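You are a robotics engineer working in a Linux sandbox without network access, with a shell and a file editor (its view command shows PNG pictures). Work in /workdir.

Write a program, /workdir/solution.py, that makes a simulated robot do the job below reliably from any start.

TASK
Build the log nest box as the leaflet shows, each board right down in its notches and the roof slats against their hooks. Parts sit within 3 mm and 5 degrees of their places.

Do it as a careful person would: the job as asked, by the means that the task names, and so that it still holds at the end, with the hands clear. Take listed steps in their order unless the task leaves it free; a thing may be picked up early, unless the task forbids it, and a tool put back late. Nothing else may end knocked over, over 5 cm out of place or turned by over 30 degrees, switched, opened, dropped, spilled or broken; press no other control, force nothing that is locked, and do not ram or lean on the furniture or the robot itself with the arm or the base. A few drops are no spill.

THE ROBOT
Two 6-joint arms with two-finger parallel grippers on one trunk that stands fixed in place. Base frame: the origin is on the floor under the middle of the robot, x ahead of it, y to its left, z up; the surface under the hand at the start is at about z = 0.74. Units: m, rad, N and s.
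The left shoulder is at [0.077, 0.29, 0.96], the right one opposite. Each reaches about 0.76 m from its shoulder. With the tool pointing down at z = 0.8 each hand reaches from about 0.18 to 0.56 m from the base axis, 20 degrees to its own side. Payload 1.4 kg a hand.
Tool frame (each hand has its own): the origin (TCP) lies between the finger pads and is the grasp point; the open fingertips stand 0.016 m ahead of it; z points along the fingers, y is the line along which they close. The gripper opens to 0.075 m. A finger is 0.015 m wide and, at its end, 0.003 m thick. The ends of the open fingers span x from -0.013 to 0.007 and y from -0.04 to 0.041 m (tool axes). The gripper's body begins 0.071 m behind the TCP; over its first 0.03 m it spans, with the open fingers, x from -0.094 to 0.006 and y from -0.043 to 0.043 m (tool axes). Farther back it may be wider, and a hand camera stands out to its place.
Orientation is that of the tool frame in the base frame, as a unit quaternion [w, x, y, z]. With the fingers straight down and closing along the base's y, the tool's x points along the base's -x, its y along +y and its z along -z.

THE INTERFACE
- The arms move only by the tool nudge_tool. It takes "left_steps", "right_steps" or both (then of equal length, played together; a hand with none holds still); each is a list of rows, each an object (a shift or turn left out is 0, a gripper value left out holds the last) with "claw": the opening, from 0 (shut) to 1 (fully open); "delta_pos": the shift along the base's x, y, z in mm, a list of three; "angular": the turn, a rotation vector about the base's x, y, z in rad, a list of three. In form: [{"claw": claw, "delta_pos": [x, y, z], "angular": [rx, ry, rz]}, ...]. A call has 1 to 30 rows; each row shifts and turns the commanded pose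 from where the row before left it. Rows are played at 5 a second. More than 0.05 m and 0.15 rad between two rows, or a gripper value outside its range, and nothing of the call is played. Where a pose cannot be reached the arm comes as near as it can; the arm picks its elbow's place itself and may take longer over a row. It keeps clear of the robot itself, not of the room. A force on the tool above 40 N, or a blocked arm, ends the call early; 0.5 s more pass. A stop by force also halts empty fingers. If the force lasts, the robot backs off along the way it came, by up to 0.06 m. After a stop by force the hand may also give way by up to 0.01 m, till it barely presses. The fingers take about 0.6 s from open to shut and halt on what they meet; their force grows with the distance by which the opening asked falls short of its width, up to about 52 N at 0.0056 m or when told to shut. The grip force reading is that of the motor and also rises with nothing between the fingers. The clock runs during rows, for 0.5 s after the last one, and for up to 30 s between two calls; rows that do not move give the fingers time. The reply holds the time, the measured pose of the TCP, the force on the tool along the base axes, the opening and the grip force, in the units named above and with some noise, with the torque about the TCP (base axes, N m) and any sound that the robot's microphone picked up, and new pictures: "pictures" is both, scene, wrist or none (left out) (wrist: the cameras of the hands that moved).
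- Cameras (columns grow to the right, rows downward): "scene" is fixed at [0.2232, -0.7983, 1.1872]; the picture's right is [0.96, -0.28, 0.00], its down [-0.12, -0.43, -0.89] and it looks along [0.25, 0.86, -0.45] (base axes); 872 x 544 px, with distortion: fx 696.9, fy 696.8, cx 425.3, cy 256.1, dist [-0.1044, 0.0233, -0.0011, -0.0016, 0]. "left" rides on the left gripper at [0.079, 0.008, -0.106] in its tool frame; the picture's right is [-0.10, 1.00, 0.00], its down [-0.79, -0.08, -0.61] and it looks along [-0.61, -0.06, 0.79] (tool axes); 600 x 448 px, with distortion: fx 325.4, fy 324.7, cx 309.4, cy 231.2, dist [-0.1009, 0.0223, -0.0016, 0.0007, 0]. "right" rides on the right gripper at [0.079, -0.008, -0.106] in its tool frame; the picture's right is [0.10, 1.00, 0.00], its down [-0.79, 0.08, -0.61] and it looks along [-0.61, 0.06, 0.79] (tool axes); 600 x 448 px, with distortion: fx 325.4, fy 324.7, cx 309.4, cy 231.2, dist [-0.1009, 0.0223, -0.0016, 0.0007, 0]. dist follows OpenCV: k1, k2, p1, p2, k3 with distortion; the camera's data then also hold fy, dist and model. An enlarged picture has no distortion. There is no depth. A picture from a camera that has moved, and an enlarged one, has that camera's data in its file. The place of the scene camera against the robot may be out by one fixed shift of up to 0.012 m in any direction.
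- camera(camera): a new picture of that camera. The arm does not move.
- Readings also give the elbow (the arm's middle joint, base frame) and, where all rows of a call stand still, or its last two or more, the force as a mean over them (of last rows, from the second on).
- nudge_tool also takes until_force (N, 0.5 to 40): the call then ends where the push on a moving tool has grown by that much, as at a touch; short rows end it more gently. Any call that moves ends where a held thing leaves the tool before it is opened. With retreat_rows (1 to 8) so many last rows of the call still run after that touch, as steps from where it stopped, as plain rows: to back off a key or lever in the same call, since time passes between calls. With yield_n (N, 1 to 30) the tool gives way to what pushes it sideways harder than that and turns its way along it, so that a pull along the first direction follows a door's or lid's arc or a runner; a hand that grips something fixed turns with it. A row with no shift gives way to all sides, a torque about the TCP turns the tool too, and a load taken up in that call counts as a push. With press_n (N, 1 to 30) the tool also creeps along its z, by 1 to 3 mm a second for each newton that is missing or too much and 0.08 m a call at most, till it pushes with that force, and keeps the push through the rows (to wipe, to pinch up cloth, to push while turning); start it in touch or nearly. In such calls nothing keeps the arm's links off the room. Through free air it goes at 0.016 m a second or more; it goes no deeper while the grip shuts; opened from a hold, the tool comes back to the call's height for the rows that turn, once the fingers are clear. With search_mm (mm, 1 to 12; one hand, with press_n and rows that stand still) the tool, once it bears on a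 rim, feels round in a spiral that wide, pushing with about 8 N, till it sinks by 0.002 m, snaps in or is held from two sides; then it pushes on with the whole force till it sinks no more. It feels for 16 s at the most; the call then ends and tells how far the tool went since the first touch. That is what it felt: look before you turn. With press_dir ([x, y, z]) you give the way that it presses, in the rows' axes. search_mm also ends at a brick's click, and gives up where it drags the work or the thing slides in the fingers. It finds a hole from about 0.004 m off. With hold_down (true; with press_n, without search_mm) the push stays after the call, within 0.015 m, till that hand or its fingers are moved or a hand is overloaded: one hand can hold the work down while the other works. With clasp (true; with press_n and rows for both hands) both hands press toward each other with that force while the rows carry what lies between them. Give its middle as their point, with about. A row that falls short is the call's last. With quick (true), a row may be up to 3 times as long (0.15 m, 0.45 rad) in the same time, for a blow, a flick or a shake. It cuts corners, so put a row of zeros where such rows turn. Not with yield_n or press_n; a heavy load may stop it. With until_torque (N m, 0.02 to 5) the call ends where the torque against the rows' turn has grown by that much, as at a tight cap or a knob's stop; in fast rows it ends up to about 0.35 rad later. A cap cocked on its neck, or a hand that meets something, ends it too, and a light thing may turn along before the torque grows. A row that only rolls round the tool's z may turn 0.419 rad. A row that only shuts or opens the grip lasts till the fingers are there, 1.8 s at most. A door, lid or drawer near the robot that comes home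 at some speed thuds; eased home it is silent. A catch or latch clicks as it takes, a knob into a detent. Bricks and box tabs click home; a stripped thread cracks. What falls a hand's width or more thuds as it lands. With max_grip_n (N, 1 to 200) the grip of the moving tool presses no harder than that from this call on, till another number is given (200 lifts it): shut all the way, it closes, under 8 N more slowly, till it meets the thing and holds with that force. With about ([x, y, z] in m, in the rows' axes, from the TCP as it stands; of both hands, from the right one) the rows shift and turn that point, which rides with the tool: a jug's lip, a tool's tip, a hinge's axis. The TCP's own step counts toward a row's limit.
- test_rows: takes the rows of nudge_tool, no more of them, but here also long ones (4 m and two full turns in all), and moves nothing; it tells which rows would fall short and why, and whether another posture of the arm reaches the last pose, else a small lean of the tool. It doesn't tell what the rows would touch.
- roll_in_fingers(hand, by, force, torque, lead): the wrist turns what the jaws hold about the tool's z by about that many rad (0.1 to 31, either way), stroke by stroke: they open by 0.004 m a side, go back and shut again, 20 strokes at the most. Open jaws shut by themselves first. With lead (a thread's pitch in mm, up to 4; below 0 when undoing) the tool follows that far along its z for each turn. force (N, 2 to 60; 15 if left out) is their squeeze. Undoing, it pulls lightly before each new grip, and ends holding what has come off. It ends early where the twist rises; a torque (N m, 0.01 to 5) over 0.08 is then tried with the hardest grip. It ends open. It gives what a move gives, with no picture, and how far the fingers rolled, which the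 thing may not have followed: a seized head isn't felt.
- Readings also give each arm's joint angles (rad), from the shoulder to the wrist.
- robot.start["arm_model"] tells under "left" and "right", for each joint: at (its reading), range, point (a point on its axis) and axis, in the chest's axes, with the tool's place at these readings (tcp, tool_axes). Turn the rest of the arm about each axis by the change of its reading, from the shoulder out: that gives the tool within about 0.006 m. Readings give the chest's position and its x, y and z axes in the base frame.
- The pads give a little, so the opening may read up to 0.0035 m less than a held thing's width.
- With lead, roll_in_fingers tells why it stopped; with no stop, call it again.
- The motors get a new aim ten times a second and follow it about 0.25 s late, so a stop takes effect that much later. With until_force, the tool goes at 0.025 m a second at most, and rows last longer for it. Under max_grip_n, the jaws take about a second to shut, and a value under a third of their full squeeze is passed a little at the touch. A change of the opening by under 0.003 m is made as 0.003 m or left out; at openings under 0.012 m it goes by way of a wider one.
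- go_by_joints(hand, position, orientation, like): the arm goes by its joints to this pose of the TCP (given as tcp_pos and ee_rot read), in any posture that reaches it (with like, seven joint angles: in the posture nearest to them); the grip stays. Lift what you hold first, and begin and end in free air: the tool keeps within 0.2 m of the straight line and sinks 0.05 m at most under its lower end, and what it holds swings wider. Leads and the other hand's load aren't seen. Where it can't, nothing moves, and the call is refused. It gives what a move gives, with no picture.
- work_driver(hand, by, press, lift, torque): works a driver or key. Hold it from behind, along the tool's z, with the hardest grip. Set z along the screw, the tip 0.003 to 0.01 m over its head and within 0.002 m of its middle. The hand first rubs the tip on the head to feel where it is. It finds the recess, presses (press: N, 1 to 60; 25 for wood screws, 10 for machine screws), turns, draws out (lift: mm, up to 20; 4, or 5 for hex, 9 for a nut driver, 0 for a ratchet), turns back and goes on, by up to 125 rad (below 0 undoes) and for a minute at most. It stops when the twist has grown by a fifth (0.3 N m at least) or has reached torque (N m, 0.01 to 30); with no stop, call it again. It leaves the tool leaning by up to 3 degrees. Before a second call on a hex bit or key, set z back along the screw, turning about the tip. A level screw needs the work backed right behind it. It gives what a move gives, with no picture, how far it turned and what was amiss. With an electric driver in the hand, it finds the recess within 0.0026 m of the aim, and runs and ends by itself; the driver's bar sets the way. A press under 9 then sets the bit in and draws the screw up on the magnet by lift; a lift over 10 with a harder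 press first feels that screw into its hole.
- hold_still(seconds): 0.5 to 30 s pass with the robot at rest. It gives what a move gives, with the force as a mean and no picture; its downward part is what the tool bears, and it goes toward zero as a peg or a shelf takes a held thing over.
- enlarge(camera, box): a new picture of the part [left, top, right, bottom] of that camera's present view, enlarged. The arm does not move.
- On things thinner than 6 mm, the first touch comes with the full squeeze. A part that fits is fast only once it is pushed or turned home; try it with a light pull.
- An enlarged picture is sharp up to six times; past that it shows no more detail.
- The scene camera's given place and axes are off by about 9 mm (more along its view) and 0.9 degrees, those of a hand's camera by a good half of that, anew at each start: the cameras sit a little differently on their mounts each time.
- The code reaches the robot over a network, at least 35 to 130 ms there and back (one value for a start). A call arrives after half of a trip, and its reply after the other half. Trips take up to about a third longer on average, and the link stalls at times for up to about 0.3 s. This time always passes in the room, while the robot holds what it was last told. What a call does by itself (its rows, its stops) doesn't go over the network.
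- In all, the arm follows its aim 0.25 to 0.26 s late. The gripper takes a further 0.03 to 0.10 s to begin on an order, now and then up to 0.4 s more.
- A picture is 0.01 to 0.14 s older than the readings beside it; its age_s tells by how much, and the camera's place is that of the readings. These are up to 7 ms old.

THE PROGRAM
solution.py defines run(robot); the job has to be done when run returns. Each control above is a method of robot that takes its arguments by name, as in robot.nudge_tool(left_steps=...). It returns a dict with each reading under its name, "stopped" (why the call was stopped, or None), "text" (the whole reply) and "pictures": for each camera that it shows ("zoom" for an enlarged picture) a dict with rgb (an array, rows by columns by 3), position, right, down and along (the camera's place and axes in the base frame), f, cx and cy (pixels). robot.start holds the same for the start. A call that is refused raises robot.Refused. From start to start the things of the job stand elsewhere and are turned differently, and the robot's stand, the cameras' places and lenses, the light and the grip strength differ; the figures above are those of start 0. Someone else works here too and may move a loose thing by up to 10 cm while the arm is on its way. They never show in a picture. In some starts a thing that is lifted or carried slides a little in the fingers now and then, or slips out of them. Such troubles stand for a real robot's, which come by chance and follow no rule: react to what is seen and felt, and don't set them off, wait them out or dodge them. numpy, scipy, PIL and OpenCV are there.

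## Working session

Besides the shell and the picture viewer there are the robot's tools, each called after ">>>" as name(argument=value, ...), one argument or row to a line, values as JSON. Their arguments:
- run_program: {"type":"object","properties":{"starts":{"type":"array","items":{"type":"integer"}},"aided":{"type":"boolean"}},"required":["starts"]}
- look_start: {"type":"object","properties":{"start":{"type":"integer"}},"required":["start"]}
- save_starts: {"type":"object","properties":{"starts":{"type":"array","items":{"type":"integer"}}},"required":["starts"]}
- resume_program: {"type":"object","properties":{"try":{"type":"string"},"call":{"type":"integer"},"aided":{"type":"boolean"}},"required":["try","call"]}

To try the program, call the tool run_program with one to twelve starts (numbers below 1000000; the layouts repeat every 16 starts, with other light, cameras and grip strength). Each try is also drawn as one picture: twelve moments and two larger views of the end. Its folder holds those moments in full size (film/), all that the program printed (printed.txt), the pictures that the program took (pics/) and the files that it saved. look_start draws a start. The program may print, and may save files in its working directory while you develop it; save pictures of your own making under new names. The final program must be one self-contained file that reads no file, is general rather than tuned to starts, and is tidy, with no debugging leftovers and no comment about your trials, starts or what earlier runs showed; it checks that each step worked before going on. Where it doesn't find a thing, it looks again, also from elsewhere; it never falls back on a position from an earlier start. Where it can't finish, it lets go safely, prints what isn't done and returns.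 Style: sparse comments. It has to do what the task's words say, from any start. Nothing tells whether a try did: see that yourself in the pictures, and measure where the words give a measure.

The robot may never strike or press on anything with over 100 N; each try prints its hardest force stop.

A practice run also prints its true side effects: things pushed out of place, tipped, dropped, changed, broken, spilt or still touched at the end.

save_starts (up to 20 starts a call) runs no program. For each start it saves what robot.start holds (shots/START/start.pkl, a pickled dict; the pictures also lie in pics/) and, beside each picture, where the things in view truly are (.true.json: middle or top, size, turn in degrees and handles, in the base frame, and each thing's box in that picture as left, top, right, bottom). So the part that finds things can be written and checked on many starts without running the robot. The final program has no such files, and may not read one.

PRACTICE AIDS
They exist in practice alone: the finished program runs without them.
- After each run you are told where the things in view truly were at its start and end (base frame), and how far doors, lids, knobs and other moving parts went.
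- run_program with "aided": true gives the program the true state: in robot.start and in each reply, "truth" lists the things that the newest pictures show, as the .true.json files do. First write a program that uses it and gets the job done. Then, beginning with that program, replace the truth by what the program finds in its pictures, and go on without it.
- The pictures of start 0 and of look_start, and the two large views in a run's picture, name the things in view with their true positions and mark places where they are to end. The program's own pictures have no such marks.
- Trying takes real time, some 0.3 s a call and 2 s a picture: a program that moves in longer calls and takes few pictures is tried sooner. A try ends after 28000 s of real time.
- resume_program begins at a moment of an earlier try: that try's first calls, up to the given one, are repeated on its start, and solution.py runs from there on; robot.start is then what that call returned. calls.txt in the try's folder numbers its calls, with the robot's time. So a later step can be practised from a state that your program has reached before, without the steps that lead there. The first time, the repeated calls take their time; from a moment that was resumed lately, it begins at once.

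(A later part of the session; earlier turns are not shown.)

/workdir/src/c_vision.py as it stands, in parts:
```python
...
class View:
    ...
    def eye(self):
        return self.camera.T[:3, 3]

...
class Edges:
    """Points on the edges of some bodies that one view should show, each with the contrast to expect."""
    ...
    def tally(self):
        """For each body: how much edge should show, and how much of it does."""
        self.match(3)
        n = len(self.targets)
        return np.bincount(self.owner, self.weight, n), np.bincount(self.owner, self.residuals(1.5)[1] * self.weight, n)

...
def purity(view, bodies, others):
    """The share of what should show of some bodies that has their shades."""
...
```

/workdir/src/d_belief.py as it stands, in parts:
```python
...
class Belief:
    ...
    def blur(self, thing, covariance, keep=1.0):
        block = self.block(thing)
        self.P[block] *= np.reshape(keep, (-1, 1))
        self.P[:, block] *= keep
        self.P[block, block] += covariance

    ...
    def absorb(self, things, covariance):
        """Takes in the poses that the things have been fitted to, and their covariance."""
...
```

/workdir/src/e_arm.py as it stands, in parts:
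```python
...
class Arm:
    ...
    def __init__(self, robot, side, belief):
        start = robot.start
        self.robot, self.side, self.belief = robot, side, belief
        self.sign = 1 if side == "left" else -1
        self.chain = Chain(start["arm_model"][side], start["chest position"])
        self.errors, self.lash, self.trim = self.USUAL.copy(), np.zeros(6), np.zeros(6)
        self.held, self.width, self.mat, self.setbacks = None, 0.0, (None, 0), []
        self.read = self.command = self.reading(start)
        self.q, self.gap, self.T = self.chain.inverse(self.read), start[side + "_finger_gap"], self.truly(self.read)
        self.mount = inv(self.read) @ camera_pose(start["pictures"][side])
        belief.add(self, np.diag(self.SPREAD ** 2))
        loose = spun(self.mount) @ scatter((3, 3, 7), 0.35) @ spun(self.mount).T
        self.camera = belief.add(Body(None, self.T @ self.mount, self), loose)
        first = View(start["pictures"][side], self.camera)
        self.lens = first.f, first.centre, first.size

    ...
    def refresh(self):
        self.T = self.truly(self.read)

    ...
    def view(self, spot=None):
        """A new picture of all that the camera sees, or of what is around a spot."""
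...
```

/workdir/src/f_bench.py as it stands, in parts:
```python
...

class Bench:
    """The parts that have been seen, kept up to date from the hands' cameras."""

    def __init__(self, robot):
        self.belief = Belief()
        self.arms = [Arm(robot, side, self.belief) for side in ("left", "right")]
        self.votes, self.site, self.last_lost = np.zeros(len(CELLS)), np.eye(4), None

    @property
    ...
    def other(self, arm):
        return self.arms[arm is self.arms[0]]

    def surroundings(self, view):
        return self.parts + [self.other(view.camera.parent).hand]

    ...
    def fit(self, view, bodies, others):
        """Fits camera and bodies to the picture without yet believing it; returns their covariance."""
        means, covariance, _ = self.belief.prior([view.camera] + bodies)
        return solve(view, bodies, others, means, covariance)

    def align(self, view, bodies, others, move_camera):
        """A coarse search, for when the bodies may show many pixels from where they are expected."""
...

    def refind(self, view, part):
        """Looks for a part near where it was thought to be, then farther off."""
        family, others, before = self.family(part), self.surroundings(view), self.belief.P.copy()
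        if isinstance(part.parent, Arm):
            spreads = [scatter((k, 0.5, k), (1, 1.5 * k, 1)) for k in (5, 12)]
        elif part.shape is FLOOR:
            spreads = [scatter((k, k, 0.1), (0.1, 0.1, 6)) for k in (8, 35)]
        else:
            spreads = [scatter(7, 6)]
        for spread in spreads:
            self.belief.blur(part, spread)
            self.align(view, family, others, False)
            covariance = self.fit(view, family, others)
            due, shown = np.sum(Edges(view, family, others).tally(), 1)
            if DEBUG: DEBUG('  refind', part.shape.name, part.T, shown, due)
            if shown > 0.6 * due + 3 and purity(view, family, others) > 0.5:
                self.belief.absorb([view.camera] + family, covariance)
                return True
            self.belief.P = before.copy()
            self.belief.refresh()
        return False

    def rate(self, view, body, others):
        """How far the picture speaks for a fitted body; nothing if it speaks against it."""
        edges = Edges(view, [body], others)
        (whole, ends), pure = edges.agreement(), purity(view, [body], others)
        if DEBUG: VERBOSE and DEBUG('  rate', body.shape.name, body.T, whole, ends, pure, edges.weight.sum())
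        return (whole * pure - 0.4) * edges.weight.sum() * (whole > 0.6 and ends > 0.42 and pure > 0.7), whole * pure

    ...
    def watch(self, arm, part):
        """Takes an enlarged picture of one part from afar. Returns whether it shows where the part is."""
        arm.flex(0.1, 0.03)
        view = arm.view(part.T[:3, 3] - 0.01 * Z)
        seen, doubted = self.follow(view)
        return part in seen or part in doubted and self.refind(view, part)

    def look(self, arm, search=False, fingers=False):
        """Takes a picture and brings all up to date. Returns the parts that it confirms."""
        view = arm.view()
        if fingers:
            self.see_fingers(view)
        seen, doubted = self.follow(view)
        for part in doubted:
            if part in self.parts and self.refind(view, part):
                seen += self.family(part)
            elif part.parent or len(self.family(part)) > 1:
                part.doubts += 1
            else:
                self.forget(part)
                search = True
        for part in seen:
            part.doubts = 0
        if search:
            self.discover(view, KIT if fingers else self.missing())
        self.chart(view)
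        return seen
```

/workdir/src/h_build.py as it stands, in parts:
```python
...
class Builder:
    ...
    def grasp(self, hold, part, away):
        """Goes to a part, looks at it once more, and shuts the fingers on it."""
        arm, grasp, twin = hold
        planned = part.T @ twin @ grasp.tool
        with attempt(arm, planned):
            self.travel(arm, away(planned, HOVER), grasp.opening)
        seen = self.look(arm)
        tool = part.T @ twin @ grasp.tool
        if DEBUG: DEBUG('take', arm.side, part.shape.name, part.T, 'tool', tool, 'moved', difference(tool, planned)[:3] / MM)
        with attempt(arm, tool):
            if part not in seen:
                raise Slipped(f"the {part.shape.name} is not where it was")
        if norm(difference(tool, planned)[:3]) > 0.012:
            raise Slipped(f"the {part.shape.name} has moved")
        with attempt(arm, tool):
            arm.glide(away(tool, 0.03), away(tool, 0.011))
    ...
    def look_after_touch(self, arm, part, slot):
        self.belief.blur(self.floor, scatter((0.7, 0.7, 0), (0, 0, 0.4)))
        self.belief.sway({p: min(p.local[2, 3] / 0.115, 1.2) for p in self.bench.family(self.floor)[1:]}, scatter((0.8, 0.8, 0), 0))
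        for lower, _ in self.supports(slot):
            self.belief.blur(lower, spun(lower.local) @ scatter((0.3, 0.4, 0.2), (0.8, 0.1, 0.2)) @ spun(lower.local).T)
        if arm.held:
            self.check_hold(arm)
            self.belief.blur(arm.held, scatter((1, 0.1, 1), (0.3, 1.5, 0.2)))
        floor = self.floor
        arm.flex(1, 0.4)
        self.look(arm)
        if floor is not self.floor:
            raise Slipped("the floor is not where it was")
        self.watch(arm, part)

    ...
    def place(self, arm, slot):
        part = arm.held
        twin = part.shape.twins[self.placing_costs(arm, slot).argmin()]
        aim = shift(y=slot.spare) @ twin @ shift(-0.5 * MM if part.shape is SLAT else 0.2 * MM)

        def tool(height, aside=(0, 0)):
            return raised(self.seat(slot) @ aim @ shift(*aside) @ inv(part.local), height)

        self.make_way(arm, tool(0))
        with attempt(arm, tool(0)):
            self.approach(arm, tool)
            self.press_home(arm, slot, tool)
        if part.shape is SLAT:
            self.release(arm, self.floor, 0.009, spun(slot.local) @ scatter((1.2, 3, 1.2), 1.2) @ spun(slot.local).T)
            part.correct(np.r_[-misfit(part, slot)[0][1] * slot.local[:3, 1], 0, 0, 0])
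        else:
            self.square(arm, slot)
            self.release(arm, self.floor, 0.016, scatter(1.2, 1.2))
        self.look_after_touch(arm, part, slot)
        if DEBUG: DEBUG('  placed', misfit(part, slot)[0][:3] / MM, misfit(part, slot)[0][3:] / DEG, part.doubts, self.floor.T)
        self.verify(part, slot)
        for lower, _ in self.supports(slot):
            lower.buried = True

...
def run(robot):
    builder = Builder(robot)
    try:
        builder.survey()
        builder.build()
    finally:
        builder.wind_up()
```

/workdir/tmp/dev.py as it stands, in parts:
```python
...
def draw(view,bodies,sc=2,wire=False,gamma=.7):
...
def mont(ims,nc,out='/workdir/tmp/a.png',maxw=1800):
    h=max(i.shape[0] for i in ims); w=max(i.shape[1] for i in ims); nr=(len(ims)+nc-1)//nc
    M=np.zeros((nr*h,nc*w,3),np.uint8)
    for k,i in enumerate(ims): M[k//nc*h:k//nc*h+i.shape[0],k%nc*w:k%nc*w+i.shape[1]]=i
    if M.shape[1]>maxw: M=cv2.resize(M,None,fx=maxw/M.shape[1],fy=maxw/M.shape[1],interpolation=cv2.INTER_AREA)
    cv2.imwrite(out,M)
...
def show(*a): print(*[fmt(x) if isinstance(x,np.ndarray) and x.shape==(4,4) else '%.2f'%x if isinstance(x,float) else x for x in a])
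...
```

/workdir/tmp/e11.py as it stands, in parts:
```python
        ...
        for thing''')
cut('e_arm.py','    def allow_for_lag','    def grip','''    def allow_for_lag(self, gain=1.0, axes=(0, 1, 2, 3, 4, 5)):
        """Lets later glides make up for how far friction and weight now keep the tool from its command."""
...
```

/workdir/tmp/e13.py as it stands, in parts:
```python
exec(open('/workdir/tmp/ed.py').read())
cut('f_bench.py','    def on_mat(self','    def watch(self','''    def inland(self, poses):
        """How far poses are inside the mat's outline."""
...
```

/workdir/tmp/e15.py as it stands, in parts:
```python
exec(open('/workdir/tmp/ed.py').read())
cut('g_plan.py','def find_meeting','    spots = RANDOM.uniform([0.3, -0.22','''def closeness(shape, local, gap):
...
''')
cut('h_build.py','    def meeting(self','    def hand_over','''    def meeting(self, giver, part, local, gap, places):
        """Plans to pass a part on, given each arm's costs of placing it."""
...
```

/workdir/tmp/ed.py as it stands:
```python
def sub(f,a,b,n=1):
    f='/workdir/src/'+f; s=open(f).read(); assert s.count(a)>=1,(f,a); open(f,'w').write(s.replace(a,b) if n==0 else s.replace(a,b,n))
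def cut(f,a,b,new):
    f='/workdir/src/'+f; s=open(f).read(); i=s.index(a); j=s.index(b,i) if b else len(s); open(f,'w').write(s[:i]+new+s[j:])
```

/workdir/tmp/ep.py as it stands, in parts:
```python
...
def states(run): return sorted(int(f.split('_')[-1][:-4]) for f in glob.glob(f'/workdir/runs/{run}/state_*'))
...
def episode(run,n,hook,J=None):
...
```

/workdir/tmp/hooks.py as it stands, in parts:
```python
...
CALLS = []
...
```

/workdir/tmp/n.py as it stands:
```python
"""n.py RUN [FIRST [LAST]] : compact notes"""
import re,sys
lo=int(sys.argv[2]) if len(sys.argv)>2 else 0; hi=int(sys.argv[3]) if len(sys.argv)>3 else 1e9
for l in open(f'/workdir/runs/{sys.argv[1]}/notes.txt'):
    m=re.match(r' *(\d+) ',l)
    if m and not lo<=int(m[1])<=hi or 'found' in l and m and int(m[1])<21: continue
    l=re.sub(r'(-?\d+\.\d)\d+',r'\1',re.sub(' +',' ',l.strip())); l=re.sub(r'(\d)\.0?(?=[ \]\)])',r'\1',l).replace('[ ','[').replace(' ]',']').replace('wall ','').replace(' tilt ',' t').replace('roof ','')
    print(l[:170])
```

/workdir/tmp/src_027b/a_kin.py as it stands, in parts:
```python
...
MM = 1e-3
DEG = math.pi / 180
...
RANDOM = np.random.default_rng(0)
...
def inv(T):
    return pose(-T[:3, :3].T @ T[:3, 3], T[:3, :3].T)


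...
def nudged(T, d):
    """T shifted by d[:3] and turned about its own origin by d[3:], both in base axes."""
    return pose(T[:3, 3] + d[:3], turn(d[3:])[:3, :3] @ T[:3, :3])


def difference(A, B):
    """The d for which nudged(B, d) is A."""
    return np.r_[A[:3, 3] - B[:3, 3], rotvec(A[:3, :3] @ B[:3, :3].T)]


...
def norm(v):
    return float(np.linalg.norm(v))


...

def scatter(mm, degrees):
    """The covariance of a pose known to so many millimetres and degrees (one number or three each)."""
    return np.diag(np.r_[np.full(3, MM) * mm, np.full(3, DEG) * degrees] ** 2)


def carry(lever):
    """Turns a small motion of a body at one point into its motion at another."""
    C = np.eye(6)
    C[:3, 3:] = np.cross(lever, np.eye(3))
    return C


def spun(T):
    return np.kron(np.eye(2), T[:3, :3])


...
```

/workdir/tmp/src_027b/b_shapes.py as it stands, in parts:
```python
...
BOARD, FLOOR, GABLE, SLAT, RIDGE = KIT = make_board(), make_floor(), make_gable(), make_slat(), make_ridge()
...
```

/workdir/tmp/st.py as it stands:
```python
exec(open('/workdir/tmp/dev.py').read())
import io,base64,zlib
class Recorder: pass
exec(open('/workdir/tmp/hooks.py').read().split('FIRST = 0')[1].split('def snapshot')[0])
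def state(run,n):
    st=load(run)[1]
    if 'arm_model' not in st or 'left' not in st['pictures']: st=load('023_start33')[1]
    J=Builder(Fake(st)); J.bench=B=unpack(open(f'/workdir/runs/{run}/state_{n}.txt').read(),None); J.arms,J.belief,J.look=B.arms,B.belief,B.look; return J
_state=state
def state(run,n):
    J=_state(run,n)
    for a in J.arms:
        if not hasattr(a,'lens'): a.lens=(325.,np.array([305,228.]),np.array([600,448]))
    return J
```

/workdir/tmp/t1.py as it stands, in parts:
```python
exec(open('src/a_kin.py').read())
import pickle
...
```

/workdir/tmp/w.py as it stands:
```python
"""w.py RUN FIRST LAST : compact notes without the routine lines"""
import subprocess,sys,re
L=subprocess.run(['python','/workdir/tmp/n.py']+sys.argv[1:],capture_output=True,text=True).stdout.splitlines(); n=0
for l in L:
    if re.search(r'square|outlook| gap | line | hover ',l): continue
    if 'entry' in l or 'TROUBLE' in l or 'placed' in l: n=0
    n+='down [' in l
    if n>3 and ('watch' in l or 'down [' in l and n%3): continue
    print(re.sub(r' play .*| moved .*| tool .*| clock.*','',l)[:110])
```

```bash
cd /workdir && python tmp/w.py 028_start55 95 200 | grep -v -E "watch True" | cut -c1-105 | head -48
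```

```text
96 down [-0.1 -0.1 0.3] [-0 -0 -0]
100 placed [-0 -0.1 0.4] [-0.2 0 -0] 0 (413.5 -3.1 749.6 | -89.2 t0.1)
100 choose board 0 0.0
102 take left board (431.2 190.5 769.7 | 177.8 t2.1)
110 refind board (415.5 -55 836.9 | 0.8 t8.6) 15.6 64.5
110 refind board (427.8 -54.8 849.9 | 0.3 t30) 6.5 44.6
114 refind board (414 -53.6 811.7 | 0.2 t3.9) 13.8 60.3
114 refind board (408.6 -53.9 816.8 | 1 t12.1) 9.2 63.4
115 refind board (414.1 -53.6 813.2 | 1.1 t1.1) 39.4 139.7
115 refind board (412.8 -53.7 827.9 | 1.1 t12.8) 20.8 104.8
115 watch False [0 0 -0 -0 0 0]
115 entry False [-1 1.4 28.7]
115 TROUBLE the board or the house is not where it should be
117 refind board (412.2 -53 819.5 | 0.4 t3.9) 13.9 59.0
117 refind board (407.9 -53.2 825.4 | 1.1 t12.7) 8.8 61.3
118 refind board (414.2 -53 830 | 0.9 t0.3) 25.4 120.2
118 refind board (414.3 -53 830.8 | 1.1 t1.2) 28.4 122.0
118 watch False [0 0 -0 0 0 0]
118 TROUBLE the board or the house is not where it should be
119 refind board (412.8 -53.6 821.4 | 0.2 t4.4) 13.7 60.0
119 refind board (423.6 -53.4 831.7 | 1.2 t36.5) 3.3 25.0
122 refind board (416.7 -229.3 1027.1 | -149.4 t63.3) 14.6 44.8
122 refind board (404.5 -251.7 1032.8 | -138.5 t55.8) 17.9 40.8
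124 take right board (418.9 -228.3 1024.4 | 161 t88.8)
124 TROUBLE the board has moved
125 refind board (415.9 -221.9 1030.2 | -177.2 t79.8) 17.9 43.9
125 refind board (403 -222.9 1044.1 | 138.6 t77.6) 13.7 22.0
128 refind board (402.8 -218.3 999.8 | -141.9 t70.3) 10.2 37.7
128 refind board (397 -223.2 1009.6 | -147.6 t74) 15.4 27.7
130 take right board (408.1 -217.3 990.2 | 155 t80)
138 refind board (417 -54.1 834.3 | 0.9 t8.7) 7.5 25.8
138 refind board (416 -54.1 834.4 | 0.9 t9.4) 7.4 29.5
142 refind board (415.2 -55.3 816.6 | 1.5 t4.3) 4.7 13.2
142 refind board (415.9 -55.3 815.1 | 1.4 t0.2) 2.2 15.5
143 entry True [1 -0.2 30.9]
148 refind board (417 -55.2 796.7 | 0.7 t2.8) 6.7 14.2
148 refind board (415.3 -55.3 805 | 0.6 t26.1) 5.1 7.2
149 refind board (414.2 -55 795.1 | 0.6 t0.7) 35.7 86.1
149 refind board (387.7 -55.3 795 | 0.8 t0.7) 70.3 89.4
149 down [-26.7 -0.2 10.6] [-0.6 -0.4 0]
153 refind board (410.7 -54.4 795.5 | 2 t0.6) 62.2 91.0
153 down [-6.1 -0.3 11.1] [0.1 0.5 0.1]
157 down [-1.2 -0.2 10.4] [0.2 -0.1 -0.1]
169 down [-0.7 -0.4 10] [0 0.1 -0.3]
175 TROUBLE the board would not go down
180 take left board (305.4 -184.6 932.2 | 73.3 t26.9)
194 entry True [-0.6 -2.4 33.6]
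198 refind board (427.5 -49.3 785.6 | 3.3 t1.6) 11.5 22.9
```

```bash
cd /workdir && python tmp/pic.py 028_start55 3 0.8 102 110 111 115 124 130; python tmp/n.py 028_start55 102 112 | cut -c1-140; cat tmp/pic.py
```

```text
102 take left board (431.2 190.5 769.7 | 177.8 t2.1) tool (414.8 190.6 783.3 | 177.4 t10.3) moved [-0 -0 0]
106 gap 11.5 [-0.6 -0.3 -0.2] [0 -0.1 -0]
110 refind board (415.5 -55 836.9 | 0.8 t8.6) 15.6 64.5
110 refind board (427.8 -54.8 849.9 | 0.3 t30) 6.5 44.6
110 outlook (338.9 -325.8 949.7 | -18.3 t76.3)
112 watch True [-0.7 0 0.3 0.4 -0 0]
112 hover True [-0.1 0.2 48.9]
"""pic.py RUN NCOL SCALE CALLS... : the raw pictures taken just before these call numbers"""
exec(open('/workdir/tmp/dev.py').read())
d,start,calls=load(sys.argv[1]); ims=[]
for i in map(int,sys.argv[4:]):
    j=i-1
    while calls[j][0]!='enlarge': j-=1
    im=cv2.resize((255*(picture(d,calls,j)['rgb'][...,::-1]/255.)**.75).astype(np.uint8),None,fx=float(sys.argv[3]),fy=float(sys.argv[3]),interpolation=cv2.INTER_CUBIC)
    cv2.putText(im,str(j+1),(5,20),0,.7,(0,0,255),2); ims.append(im)
mont(ims,int(sys.argv[2]))
```

View /workdir/tmp/a.png

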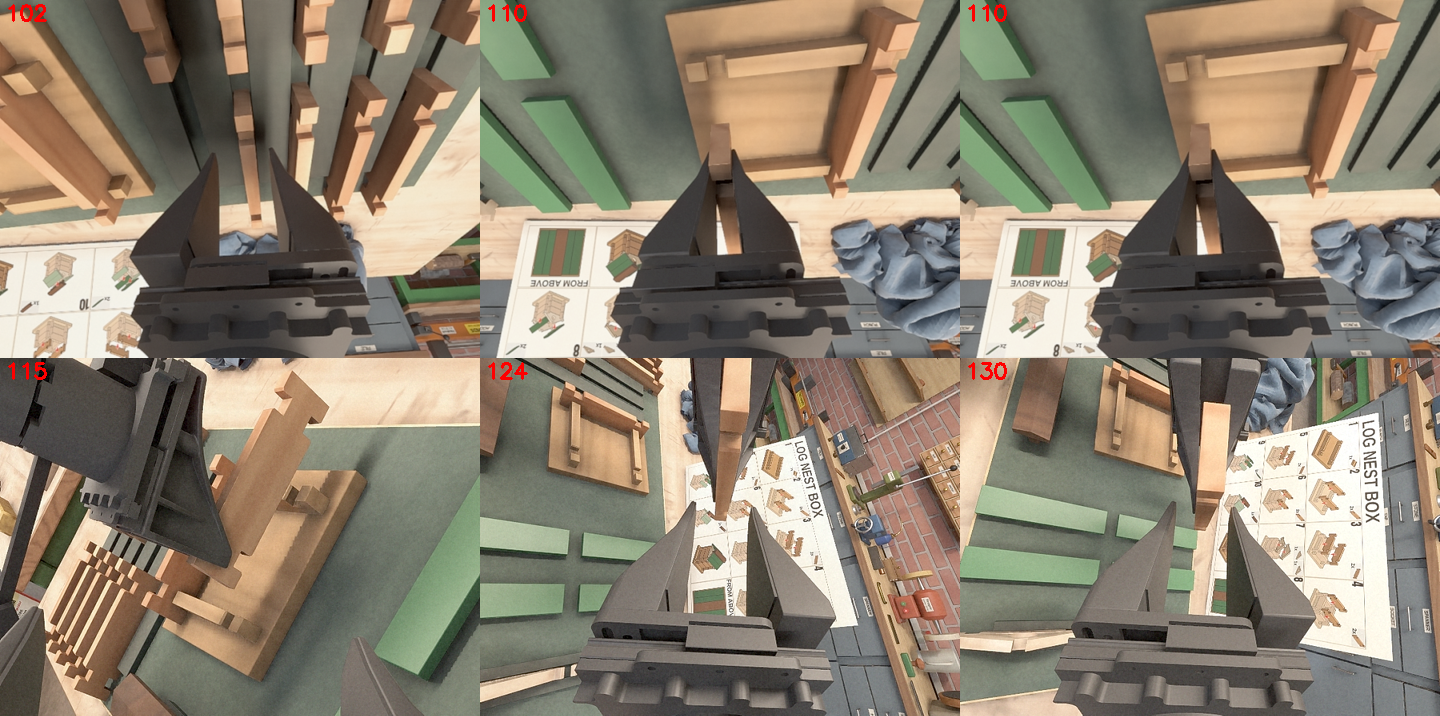

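```bash
cd /workdir && cat tmp/ep.py; echo ------; cat tmp/ev.py
```

```text
"""episode(run, n, hook): replays one step from a snapshot with the present src"""
exec(open('/workdir/tmp/st.py').read())
load=functools.lru_cache(None)(load)
def states(run): return sorted(int(f.split('_')[-1][:-4]) for f in glob.glob(f'/workdir/runs/{run}/state_*'))
find_route=lambda arm,goal,*a:[goal]
plain_view,plain_look=Arm.view,Bench.look
def episode(run,n,hook,J=None):
    d,start,calls=load(run); J=J or state(run,n); at=[n]; f=Fake(start); last=[None]
    def kind(i):
        if i>=len(calls): raise EOFError
        c=calls[i]
        if c[0]=='enlarge': return 'look'
        rows=next(v for k,v in c[1].items() if 'steps' in k)
        return 'grip' if len(rows)==1 and 'claw' in rows[0] and norm(rows[0]['delta_pos'])<1e-6 else 'move'
    def advance():
        c=calls[at[0]]; arm=J.arms['right_steps' in c[1]]; arm.gap=c[2][arm.side+'_finger_gap']; arm.sense(arm.reading(c[2])); arm.command=arm.read; at[0]+=1
    def play(s,poses,gap=None,**k):
        while kind(at[0])=='move': advance()
    def grip(s,gap,**k):
        play(s,[])
        if kind(at[0])!='grip': raise EOFError
        advance()
    def view(s,spot=None):
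        play(s,[])
        if kind(at[0])!='look' or calls[at[0]][1]['camera']!=s.side: raise EOFError
        s.robot=f; f.pic=picture(d,calls,at[0]); at[0]+=1; last[0]=plain_view(s); return last[0]
    def look(arm,*a,**k):
        r=Bench.look(J.bench,arm,*a,**k); hook(J,arm,last[0],at[0],calls[at[0]-1][2].get('truth')); return r
    def watch(arm,*a,**k):
        r=Bench.watch(J.bench,arm,*a,**k); hook(J,arm,last[0],at[0],calls[at[0]-1][2].get('truth')); return r
    Arm.play,Arm.grip,Arm.view,J.look,J.bench.watch=play,grip,view,look,watch
    try: J.step()
    except EOFError: return 'diverged at %d'%at[0]
    except Slipped as e: return str(e)
def centre(p): return apply(p.T,(p.shape.low+p.shape.high)/2)
def error(J,p,truth):
    fl=[np.array(t['centre']) for t in truth if 'floor' in t['name']]; c=[np.array(t['centre']) for t in truth if p.shape.name in t['name']]
    if not fl or not c or not J.floor: return None
    e=min((centre(p)-centre(J.floor)-(k-fl[0]) for k in c),key=norm)
    return e if norm(e)<.012 else None
------
"""ev.py [patch code] : in-hand errors against the truth; the belief runs on from step to step while the replay holds"""
exec(open('/workdir/tmp/ep.py').read())
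import multiprocessing as mp
RUNS=[('027_start43',400),('027_start46',286),('027_start47',459),('027_start38',460),('027_start41',415)]
for a in sys.argv[1:]: exec(a)
def follow_log(run,last):
    """replays the looks and grips of a run by its notes"""
    d,start,calls=load(run); S=[n for n in states(run) if n<last]; out=[]; fits=[]; J=None; cut=0
    for n,nxt in zip(S,S[1:]+[None]):
        rows={}; keep=[None]; end=[n]
        def hook(J,arm,v,i,truth):
            end[0]=i; w=next((a for a in J.arms if a.held),None)
            if v.f>400: t=np.sum(Edges(v,J.bench.parts,J.bench.surroundings(v)).tally(),1); fits.append((run,i,t[1]/t[0]))
            else: keep[0]=(i,truth)
            if w and w.held.shape is not FLOOR and J.floor and norm(w.held.T[:2,3]-J.floor.T[:2,3])<.1:
                e=error(J,w.held,keep[0][1])
                if e is not None:
                    R=w.held.T[:3,:3]; R=R*np.sign([R[:,0]@w.T[:3,0],R[:,1]@w.T[:3,1],R[2,2]])
                    rows[keep[0][0]]=(run,i,w.held.shape.name,min(len(rows)-(keep[0][0] in rows),3),e@R/MM)
        J=state(run,n); m=episode(run,n,hook,J); cut+=bool(m); out+=rows.values()
    return out,fits,cut
res=mp.Pool(2).starmap(follow_log,RUNS); rows=[o for r in res for o in r[0]]; fits=[o for r in res for o in r[1]]; pickle.dump((rows,fits),open('/workdir/tmp/ev.pkl','wb'))
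print('cut short',sum(r[2] for r in res),'watch fit',len(fits),np.percentile([f[2] for f in fits],[2,10,50,90]))
for name in ('wall board','gable','roof slat'):
    for k in range(4):
        E=np.array([r[4] for r in rows if r[2]==name and r[3]==k])
        if len(E): print(name,['hover','entry','down','peck'][k],len(E),'mean',E.mean(0),'sd',E.std(0),'max',abs(E).max(0))
```

```bash
cd /workdir && cat > tmp/e16.py <<'EOF'
exec(open('/workdir/tmp/ed.py').read())
cut('a_kin.py','def scatter','def carry','''def scatter(mm, degrees, T=np.eye(4)):
    """The covariance of a pose known to so many millimetres and degrees: one number each, or three in the axes of T."""
    return spun(T) @ np.diag(np.r_[np.full(3, MM) * mm, np.full(3, DEG) * degrees] ** 2) @ spun(T).T


''')
sub('e_arm.py','''        loose = spun(self.mount) @ scatter((3, 3, 7), 0.35) @ spun(self.mount).T
''','')
sub('e_arm.py','self), loose)','self), scatter((3, 3, 7), 0.35, self.mount))')
sub('h_build.py','spun(lower.local) @ scatter((0.3, 0.4, 0.2), (0.8, 0.1, 0.2)) @ spun(lower.local).T','scatter((0.3, 0.4, 0.2), (0.8, 0.1, 0.2), lower.local)')
sub('h_build.py','spun(slot.local) @ scatter((1.2, 3, 1.2), 1.2) @ spun(slot.local).T','scatter((1.2, 3, 1.2), 1.2, slot.local)')
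cut('f_bench.py','    def refind(self','    def rate(self','''    def relocate(self, view, part, spreads, share, way=0.0):
        """Seeks a part all over some spreads. Takes the best place some way off where over this share of its edges shows."""
        family, others, before, start = self.family(part), self.surroundings(view), self.belief.P, part.T
        things, trials = [view.camera] + family, []
        for spread in spreads:
            self.belief.P = before.copy()
            self.belief.blur(part, spread)
            self.align(view, family, others, False)
            covariance = self.fit(view, family, others)
            due, shown = np.sum(Edges(view, family, others).tally(), 1)
            if DEBUG: (not way or norm((part.T - start)[:3, 3]) > way and shown > share * due - 3) and DEBUG('  slid' if way else '  refind', part.shape.name, part.T, shown, due, share, (part.T - start)[:3, 3] / MM)
            if shown > share * due + 3 and norm((part.T - start)[:3, 3]) >= way and purity(view, family, others) > 0.5:
                trials.append((shown - share * due, self.belief.P, [t.T for t in things], covariance))
            self.belief.refresh()
        self.belief.P = before
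        if trials:
            _, self.belief.P, poses, covariance = max(trials, key=lambda t: t[0])
            for thing, T in zip(things, poses):
                thing.T = T
            self.belief.absorb(things, covariance)
        return bool(trials)

    def refind(self, view, part):
        """Seeks a part that does not show where it was thought to be."""
        if isinstance(part.parent, Arm):
            spreads = [scatter((k, 0.5, k), (1, 1.5 * k, 1)) for k in (5, 12)]
        elif part.shape is FLOOR:
            spreads = [scatter((k, k, 0.1), (0.1, 0.1, 6)) for k in (8, 35)]
        else:
            spreads = [scatter(7, 6)]
        return self.relocate(view, part, spreads + [sliding(part)], 0.6)

    def recheck(self, view, part):
        """A part that has slid along its length still shows its long edges, so its ends are tried elsewhere, too."""
        due, shown = np.sum(Edges(view, [part], self.surroundings(view)).tally(), 1)
        if part.shape is not FLOOR:
            self.relocate(view, part, [sliding(part)], max(shown / (due + 1e-9) + 0.03, 0.6), 0.005)

''')
sub('f_bench.py','''class Bench:''','''def sliding(part):
    held = isinstance(part.parent, Arm)
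    return scatter((28, 0.3, 0.3), 0.3, part.local) + (scatter((3, 0, 3), (0, 3, 0)) if held else scatter((1, 1, 0), (0, 0, 1)))


class Bench:''')
cut('f_bench.py','        return part in seen or part in doubted and','        """Takes a picture and brings','''        if part in seen and isinstance(part.parent, Arm):
            self.recheck(view, part)
        return part in seen or part in doubted and self.refind(view, part)

    def look(self, arm, search=False, fingers=False, focus=None):
''')
sub('f_bench.py','''            part.doubts = 0
        if search:''','''            part.doubts = 0
            if part in (focus, arm.held):
                self.recheck(view, part)
        if search:''')
sub('h_build.py','''        seen = self.look(arm)
        tool = part.T''','''        seen = self.look(arm, focus=part)
        tool = part.T''')
EOF
python tmp/e16.py; cat > tmp/t66.py <<'EOF'
exec(open('/workdir/tmp/ep.py').read())
import multiprocessing as mp
def go(run):
    global DEBUG
    out=[]; cut=0
    for n in states(run):
        DEBUG=lambda *a: a[0]=='  slid' and out.append((run[-2:],n,*a[1:2],*a[3:]))
        try: cut+=bool(episode(run,n,lambda *a:None))
        except Exception as e: print(run,n,repr(e))
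    return out,cut
for out,cut in mp.Pool(2).map(go,sys.argv[1:]):
    for o in out: show(*o,'ACCEPT' if o[3]>o[5]*o[4]+3 else '')
    print('cut',cut)
EOF
time OMP_NUM_THREADS=1 timeout 570 python tmp/t66.py 028_start55 028_start43
```

```text
55 100 wall board 48.80 60.29 0.67 [41.46 -1.66  0.07] ACCEPT
55 136 wall board 75.10 101.06 0.60 [-26.72  -0.42   9.56] ACCEPT
55 287 wall board 24.62 35.77 0.76 [23.57  1.21 -0.09] 
cut 7
43 116 wall board 16.21 30.78 0.60 [16.44 -9.73 -0.37] 
43 212 wall board 31.81 47.68 0.60 [12.06 20.32  0.9 ] ACCEPT
43 238 wall board 14.93 29.29 0.60 [16.2  -9.82 -0.63] 
43 238 wall board 9.40 19.20 0.60 [13.12 -7.72  0.05] 
cut 2
real	2m12.584s
user	4m4.200s
sys	0m6.061s
```

```bash
cd /workdir && cat > tmp/t67.py <<'EOF'
exec(open('/workdir/tmp/ep.py').read())
ims=[]; DEBUG=show
plain=Bench.recheck
def recheck(s,view,part):
    a=draw(view,[part],1.5); print('before',np.sum(Edges(view,[part],s.surroundings(view)).tally(),1),purity(view,[part],s.surroundings(view))); T=part.T
    plain(s,view,part)
    if norm(T-part.T)>1e-3: ims.extend([a,draw(view,[part],1.5)]); print('after',purity(view,[part],s.surroundings(view)))
Bench.recheck=recheck
episode(sys.argv[1],int(sys.argv[2]),lambda *a:None); mont(ims[:2],2)
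EOF
OMP_NUM_THREADS=1 python tmp/t67.py 028_start43 212 | head -12 | cut -c1-140
```

```text
before [36.98 22.85] 0.8548812571271437
  outlook (333.4 250.9 1036.3 | 86.1 tilt 54.3)
  refind wall board (442.7 -60.9 893.2 | 60.2 tilt 4.2) 30.41 88.31 0.60 [0.98 1.75 1.95]
  refind wall board (442.8 -60.8 893.2 | 60.2 tilt 4.2) 30.68 88.31 0.60 [1.   1.82 1.97]
  refind wall board (442.7 -60.9 893.2 | 60.2 tilt 4.1) 29.94 87.96 0.60 [0.98 1.8  1.96]
  watch False [ 0.02  0.02 -0.03 -0.02 -0.01 -0.01]
  hover True [-0.18  2.72 47.  ]
before [37.1  20.05] 0.8769633409171901
  refind wall board (444.0 -63.6 868.3 | 59.5 tilt 1.3) 47.96 82.06 0.60 [1.47 2.46 0.98]
  refind wall board (444.0 -63.6 868.4 | 59.5 tilt 1.3) 47.88 82.06 0.60 [1.46 2.49 1.  ]
  refind wall board (443.9 -63.6 868.3 | 59.7 tilt 1.3) 47.36 82.08 0.60 [1.41 2.48 0.99]
  watch False [ 0.02  0.02 -0.01 -0.01 -0.    0.  ]
```

View /workdir/tmp/a.png

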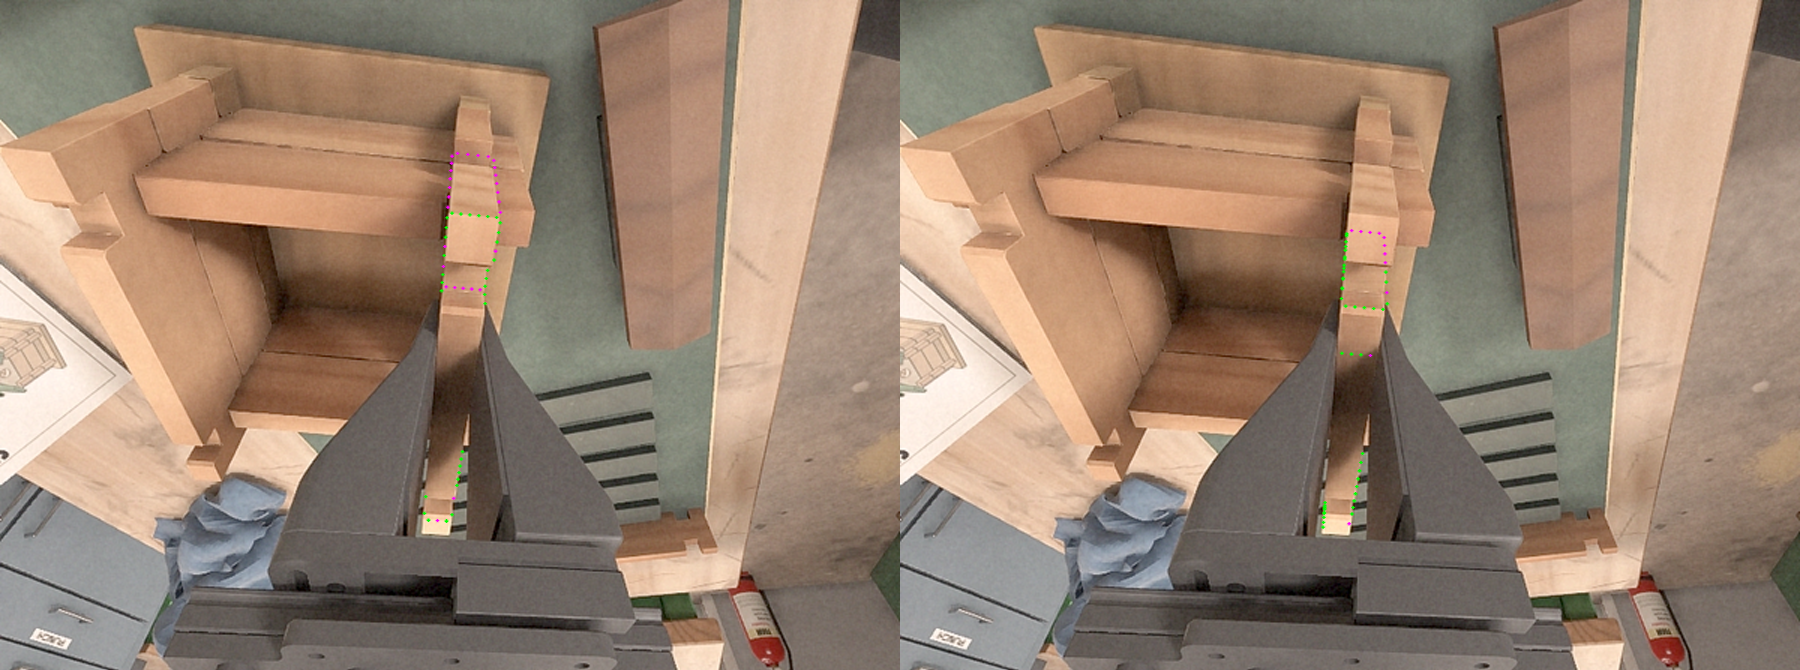

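```bash
cd /workdir && python - <<'EOF'
exec(open('/workdir/tmp/ed.py').read())
sub('f_bench.py','if part in (focus, arm.held):','if part is focus:')
EOF
cat > tmp/ov2.py <<'EOF'
"""ov2.py RUN STATE NCOL SCALE CALLS : overlays in a replayed step"""
exec(open('/workdir/tmp/ep.py').read())
ims=[]; want=list(map(int,sys.argv[5:]))
def hook(J,arm,v,i,truth):
    print(i,end=' ')
    if i in want:
        im=draw(v,J.bench.parts,float(sys.argv[4])*448/v.size[1]); cv2.putText(im,str(i),(5,20),0,.7,(0,0,255),2); ims.append(im)
episode(sys.argv[1],int(sys.argv[2]),hook); mont(ims,int(sys.argv[3]))
EOF
OMP_NUM_THREADS=1 python tmp/ov2.py 028_start43 212 2 1.6 216 219; grep -c "watch False" runs/028*/notes.txt | sed 's/runs.028_start//;s/.notes.txt//' | tr '\n' ' '
```

```text
214 216 218 219 222 223 226 227 230 231 237 238 38:0 43:4 46:0 47:0 48:0 49:0 50:0 51:1 52:1 53:0 54:0 55:2 
```

View /workdir/tmp/a.png

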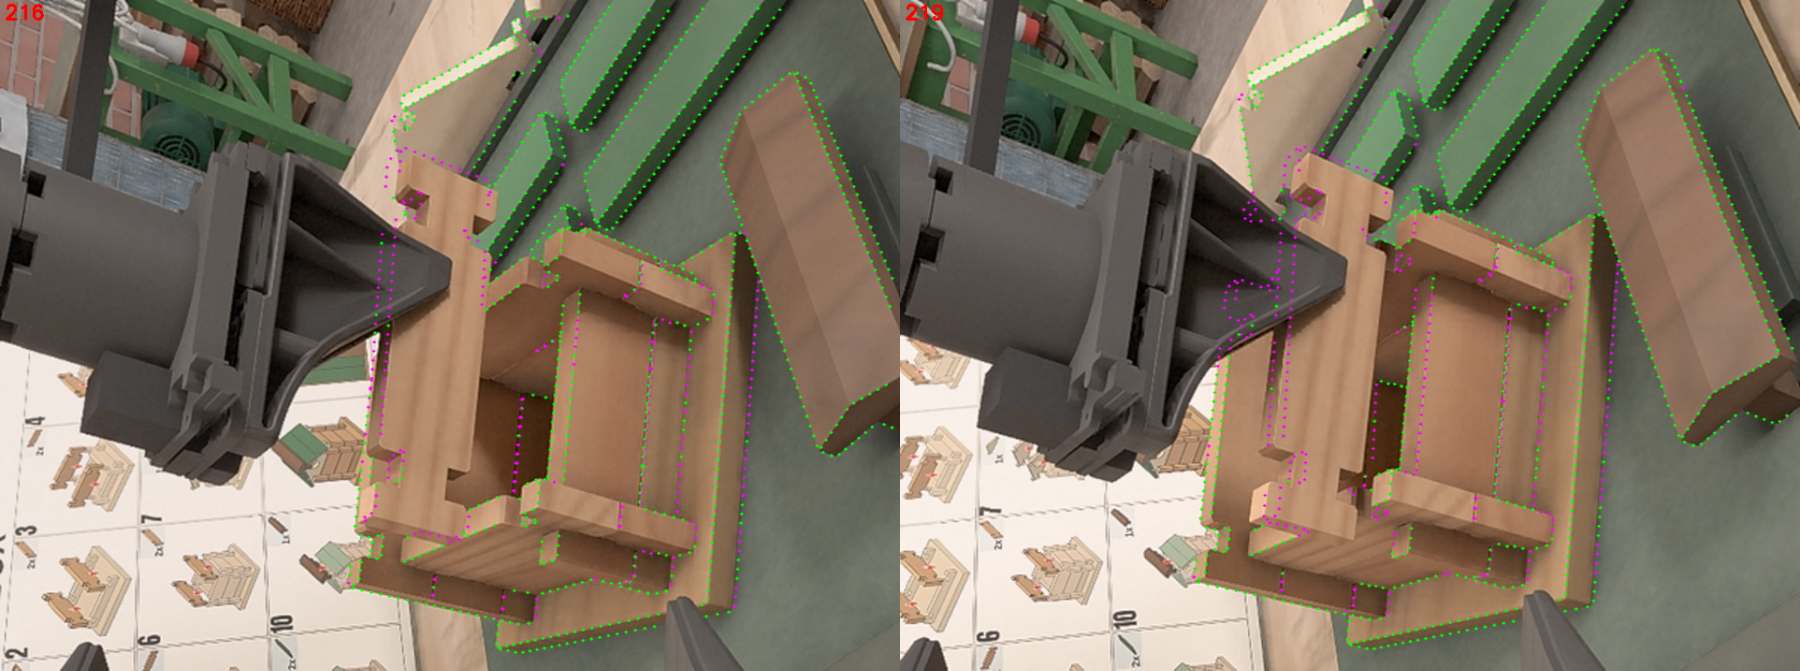

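```bash
cd /workdir && cat > tmp/t68.py <<'EOF'
exec(open('/workdir/tmp/ep.py').read())
ims=[]
def hook(J,arm,view,i,truth):
    if i not in (216,219): return
    B=J.bench; part=B.other(arm).held; others=B.surroundings(view); before=B.belief.P; start=part.T; out=[]; t=time.time()
    for k in range(16):
        B.belief.P=before.copy(); spread=scatter((6,.5,6),(1,5,1)); B.belief.blur(part,spread)
        part.T=part.parent.T@nudged(part.local,RANDOM.multivariate_normal(np.zeros(6),spread))
        B.align(view,[part],others if k%2 else others[-1:],False); B.fit(view,[part],others)
        due,shown=np.sum(Edges(view,[part],others).tally(),1)
        out.append((shown-.6*due,k%2,shown,due,purity(view,[part],others),difference(inv(start)@part.T,np.eye(4))/np.repeat([MM,DEG],3)))
        B.belief.refresh()
    B.belief.P=before
    for o in sorted(out,key=lambda o:-o[0])[:10]: show(*o)
    print(time.time()-t)
episode('028_start43',212,hook)
EOF
OMP_NUM_THREADS=1 python tmp/t68.py
```

```text
-4.20 0 39.33 72.55 0.97 [ 2.52  0.01 -1.72 -0.18 -2.25 -0.33]
-4.21 0 39.32 72.55 0.97 [ 2.52  0.01 -1.72 -0.17 -2.26 -0.33]
-4.21 0 39.32 72.55 0.97 [ 2.52  0.01 -1.72 -0.17 -2.25 -0.33]
-4.22 0 39.31 72.55 0.97 [ 2.52  0.01 -1.72 -0.18 -2.25 -0.33]
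-4.24 0 39.29 72.55 0.97 [ 2.52  0.01 -1.73 -0.18 -2.26 -0.33]
-4.24 0 39.29 72.55 0.97 [ 2.52  0.01 -1.72 -0.18 -2.26 -0.33]
-4.29 1 39.24 72.55 0.97 [ 2.54  0.01 -1.72 -0.18 -2.26 -0.32]
-4.33 1 39.20 72.55 0.97 [ 2.54  0.01 -1.72 -0.19 -2.26 -0.32]
-4.33 0 39.20 72.55 0.97 [ 2.54  0.01 -1.72 -0.18 -2.27 -0.32]
-4.33 1 39.20 72.55 0.97 [ 2.54  0.01 -1.72 -0.19 -2.26 -0.33]
1.689408779144287
-1.28 0 47.96 82.06 0.97 [ 2.83 -0.03  1.12 -0.27 -3.69 -0.32]
-1.29 1 47.95 82.06 0.97 [ 2.83 -0.03  1.12 -0.27 -3.69 -0.33]
-1.29 1 47.95 82.06 0.97 [ 2.83 -0.03  1.12 -0.28 -3.69 -0.33]
-1.30 1 47.94 82.06 0.97 [ 2.83 -0.03  1.12 -0.27 -3.69 -0.33]
-1.30 0 47.94 82.06 0.97 [ 2.83 -0.02  1.11 -0.27 -3.69 -0.33]
-1.30 0 47.93 82.06 0.97 [ 2.83 -0.02  1.12 -0.27 -3.69 -0.33]
-1.31 1 47.93 82.06 0.97 [ 2.83 -0.03  1.12 -0.27 -3.69 -0.33]
-1.31 0 47.93 82.06 0.97 [ 2.83 -0.03  1.12 -0.27 -3.69 -0.32]
-1.31 0 47.92 82.06 0.97 [ 2.83 -0.03  1.12 -0.27 -3.69 -0.32]
-1.32 0 47.92 82.06 0.97 [ 2.83 -0.03  1.12 -0.27 -3.69 -0.32]
1.679370641708374
```

```bash
cd /workdir && ls && wc -l src/*.py && ls runs | tail -30 && ls keep | tail
```

```text
build.py
keep
pics
runs
shots
solution.py
src
start0
tmp
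   175 src/a_kin.py
   180 src/b_shapes.py
   307 src/c_vision.py
    73 src/d_belief.py
   191 src/e_arm.py
   294 src/f_bench.py
   292 src/g_plan.py
   515 src/h_build.py
  2027 total
025_start33
025_start34
025_start35
025_start38
026_start35
026_start40
026_start41
026_start42
026_start43
026_start44
026_start45
026_start46
026_start47
027_start38
027_start41
027_start43
027_start46
027_start47
028_start38
028_start43
028_start46
028_start47
028_start48
028_start49
028_start50
028_start51
028_start52
028_start53
028_start54
028_start55
028_start46
028_start47
028_start48
028_start49
028_start50
028_start51
028_start52
028_start53
028_start54
028_start55
```

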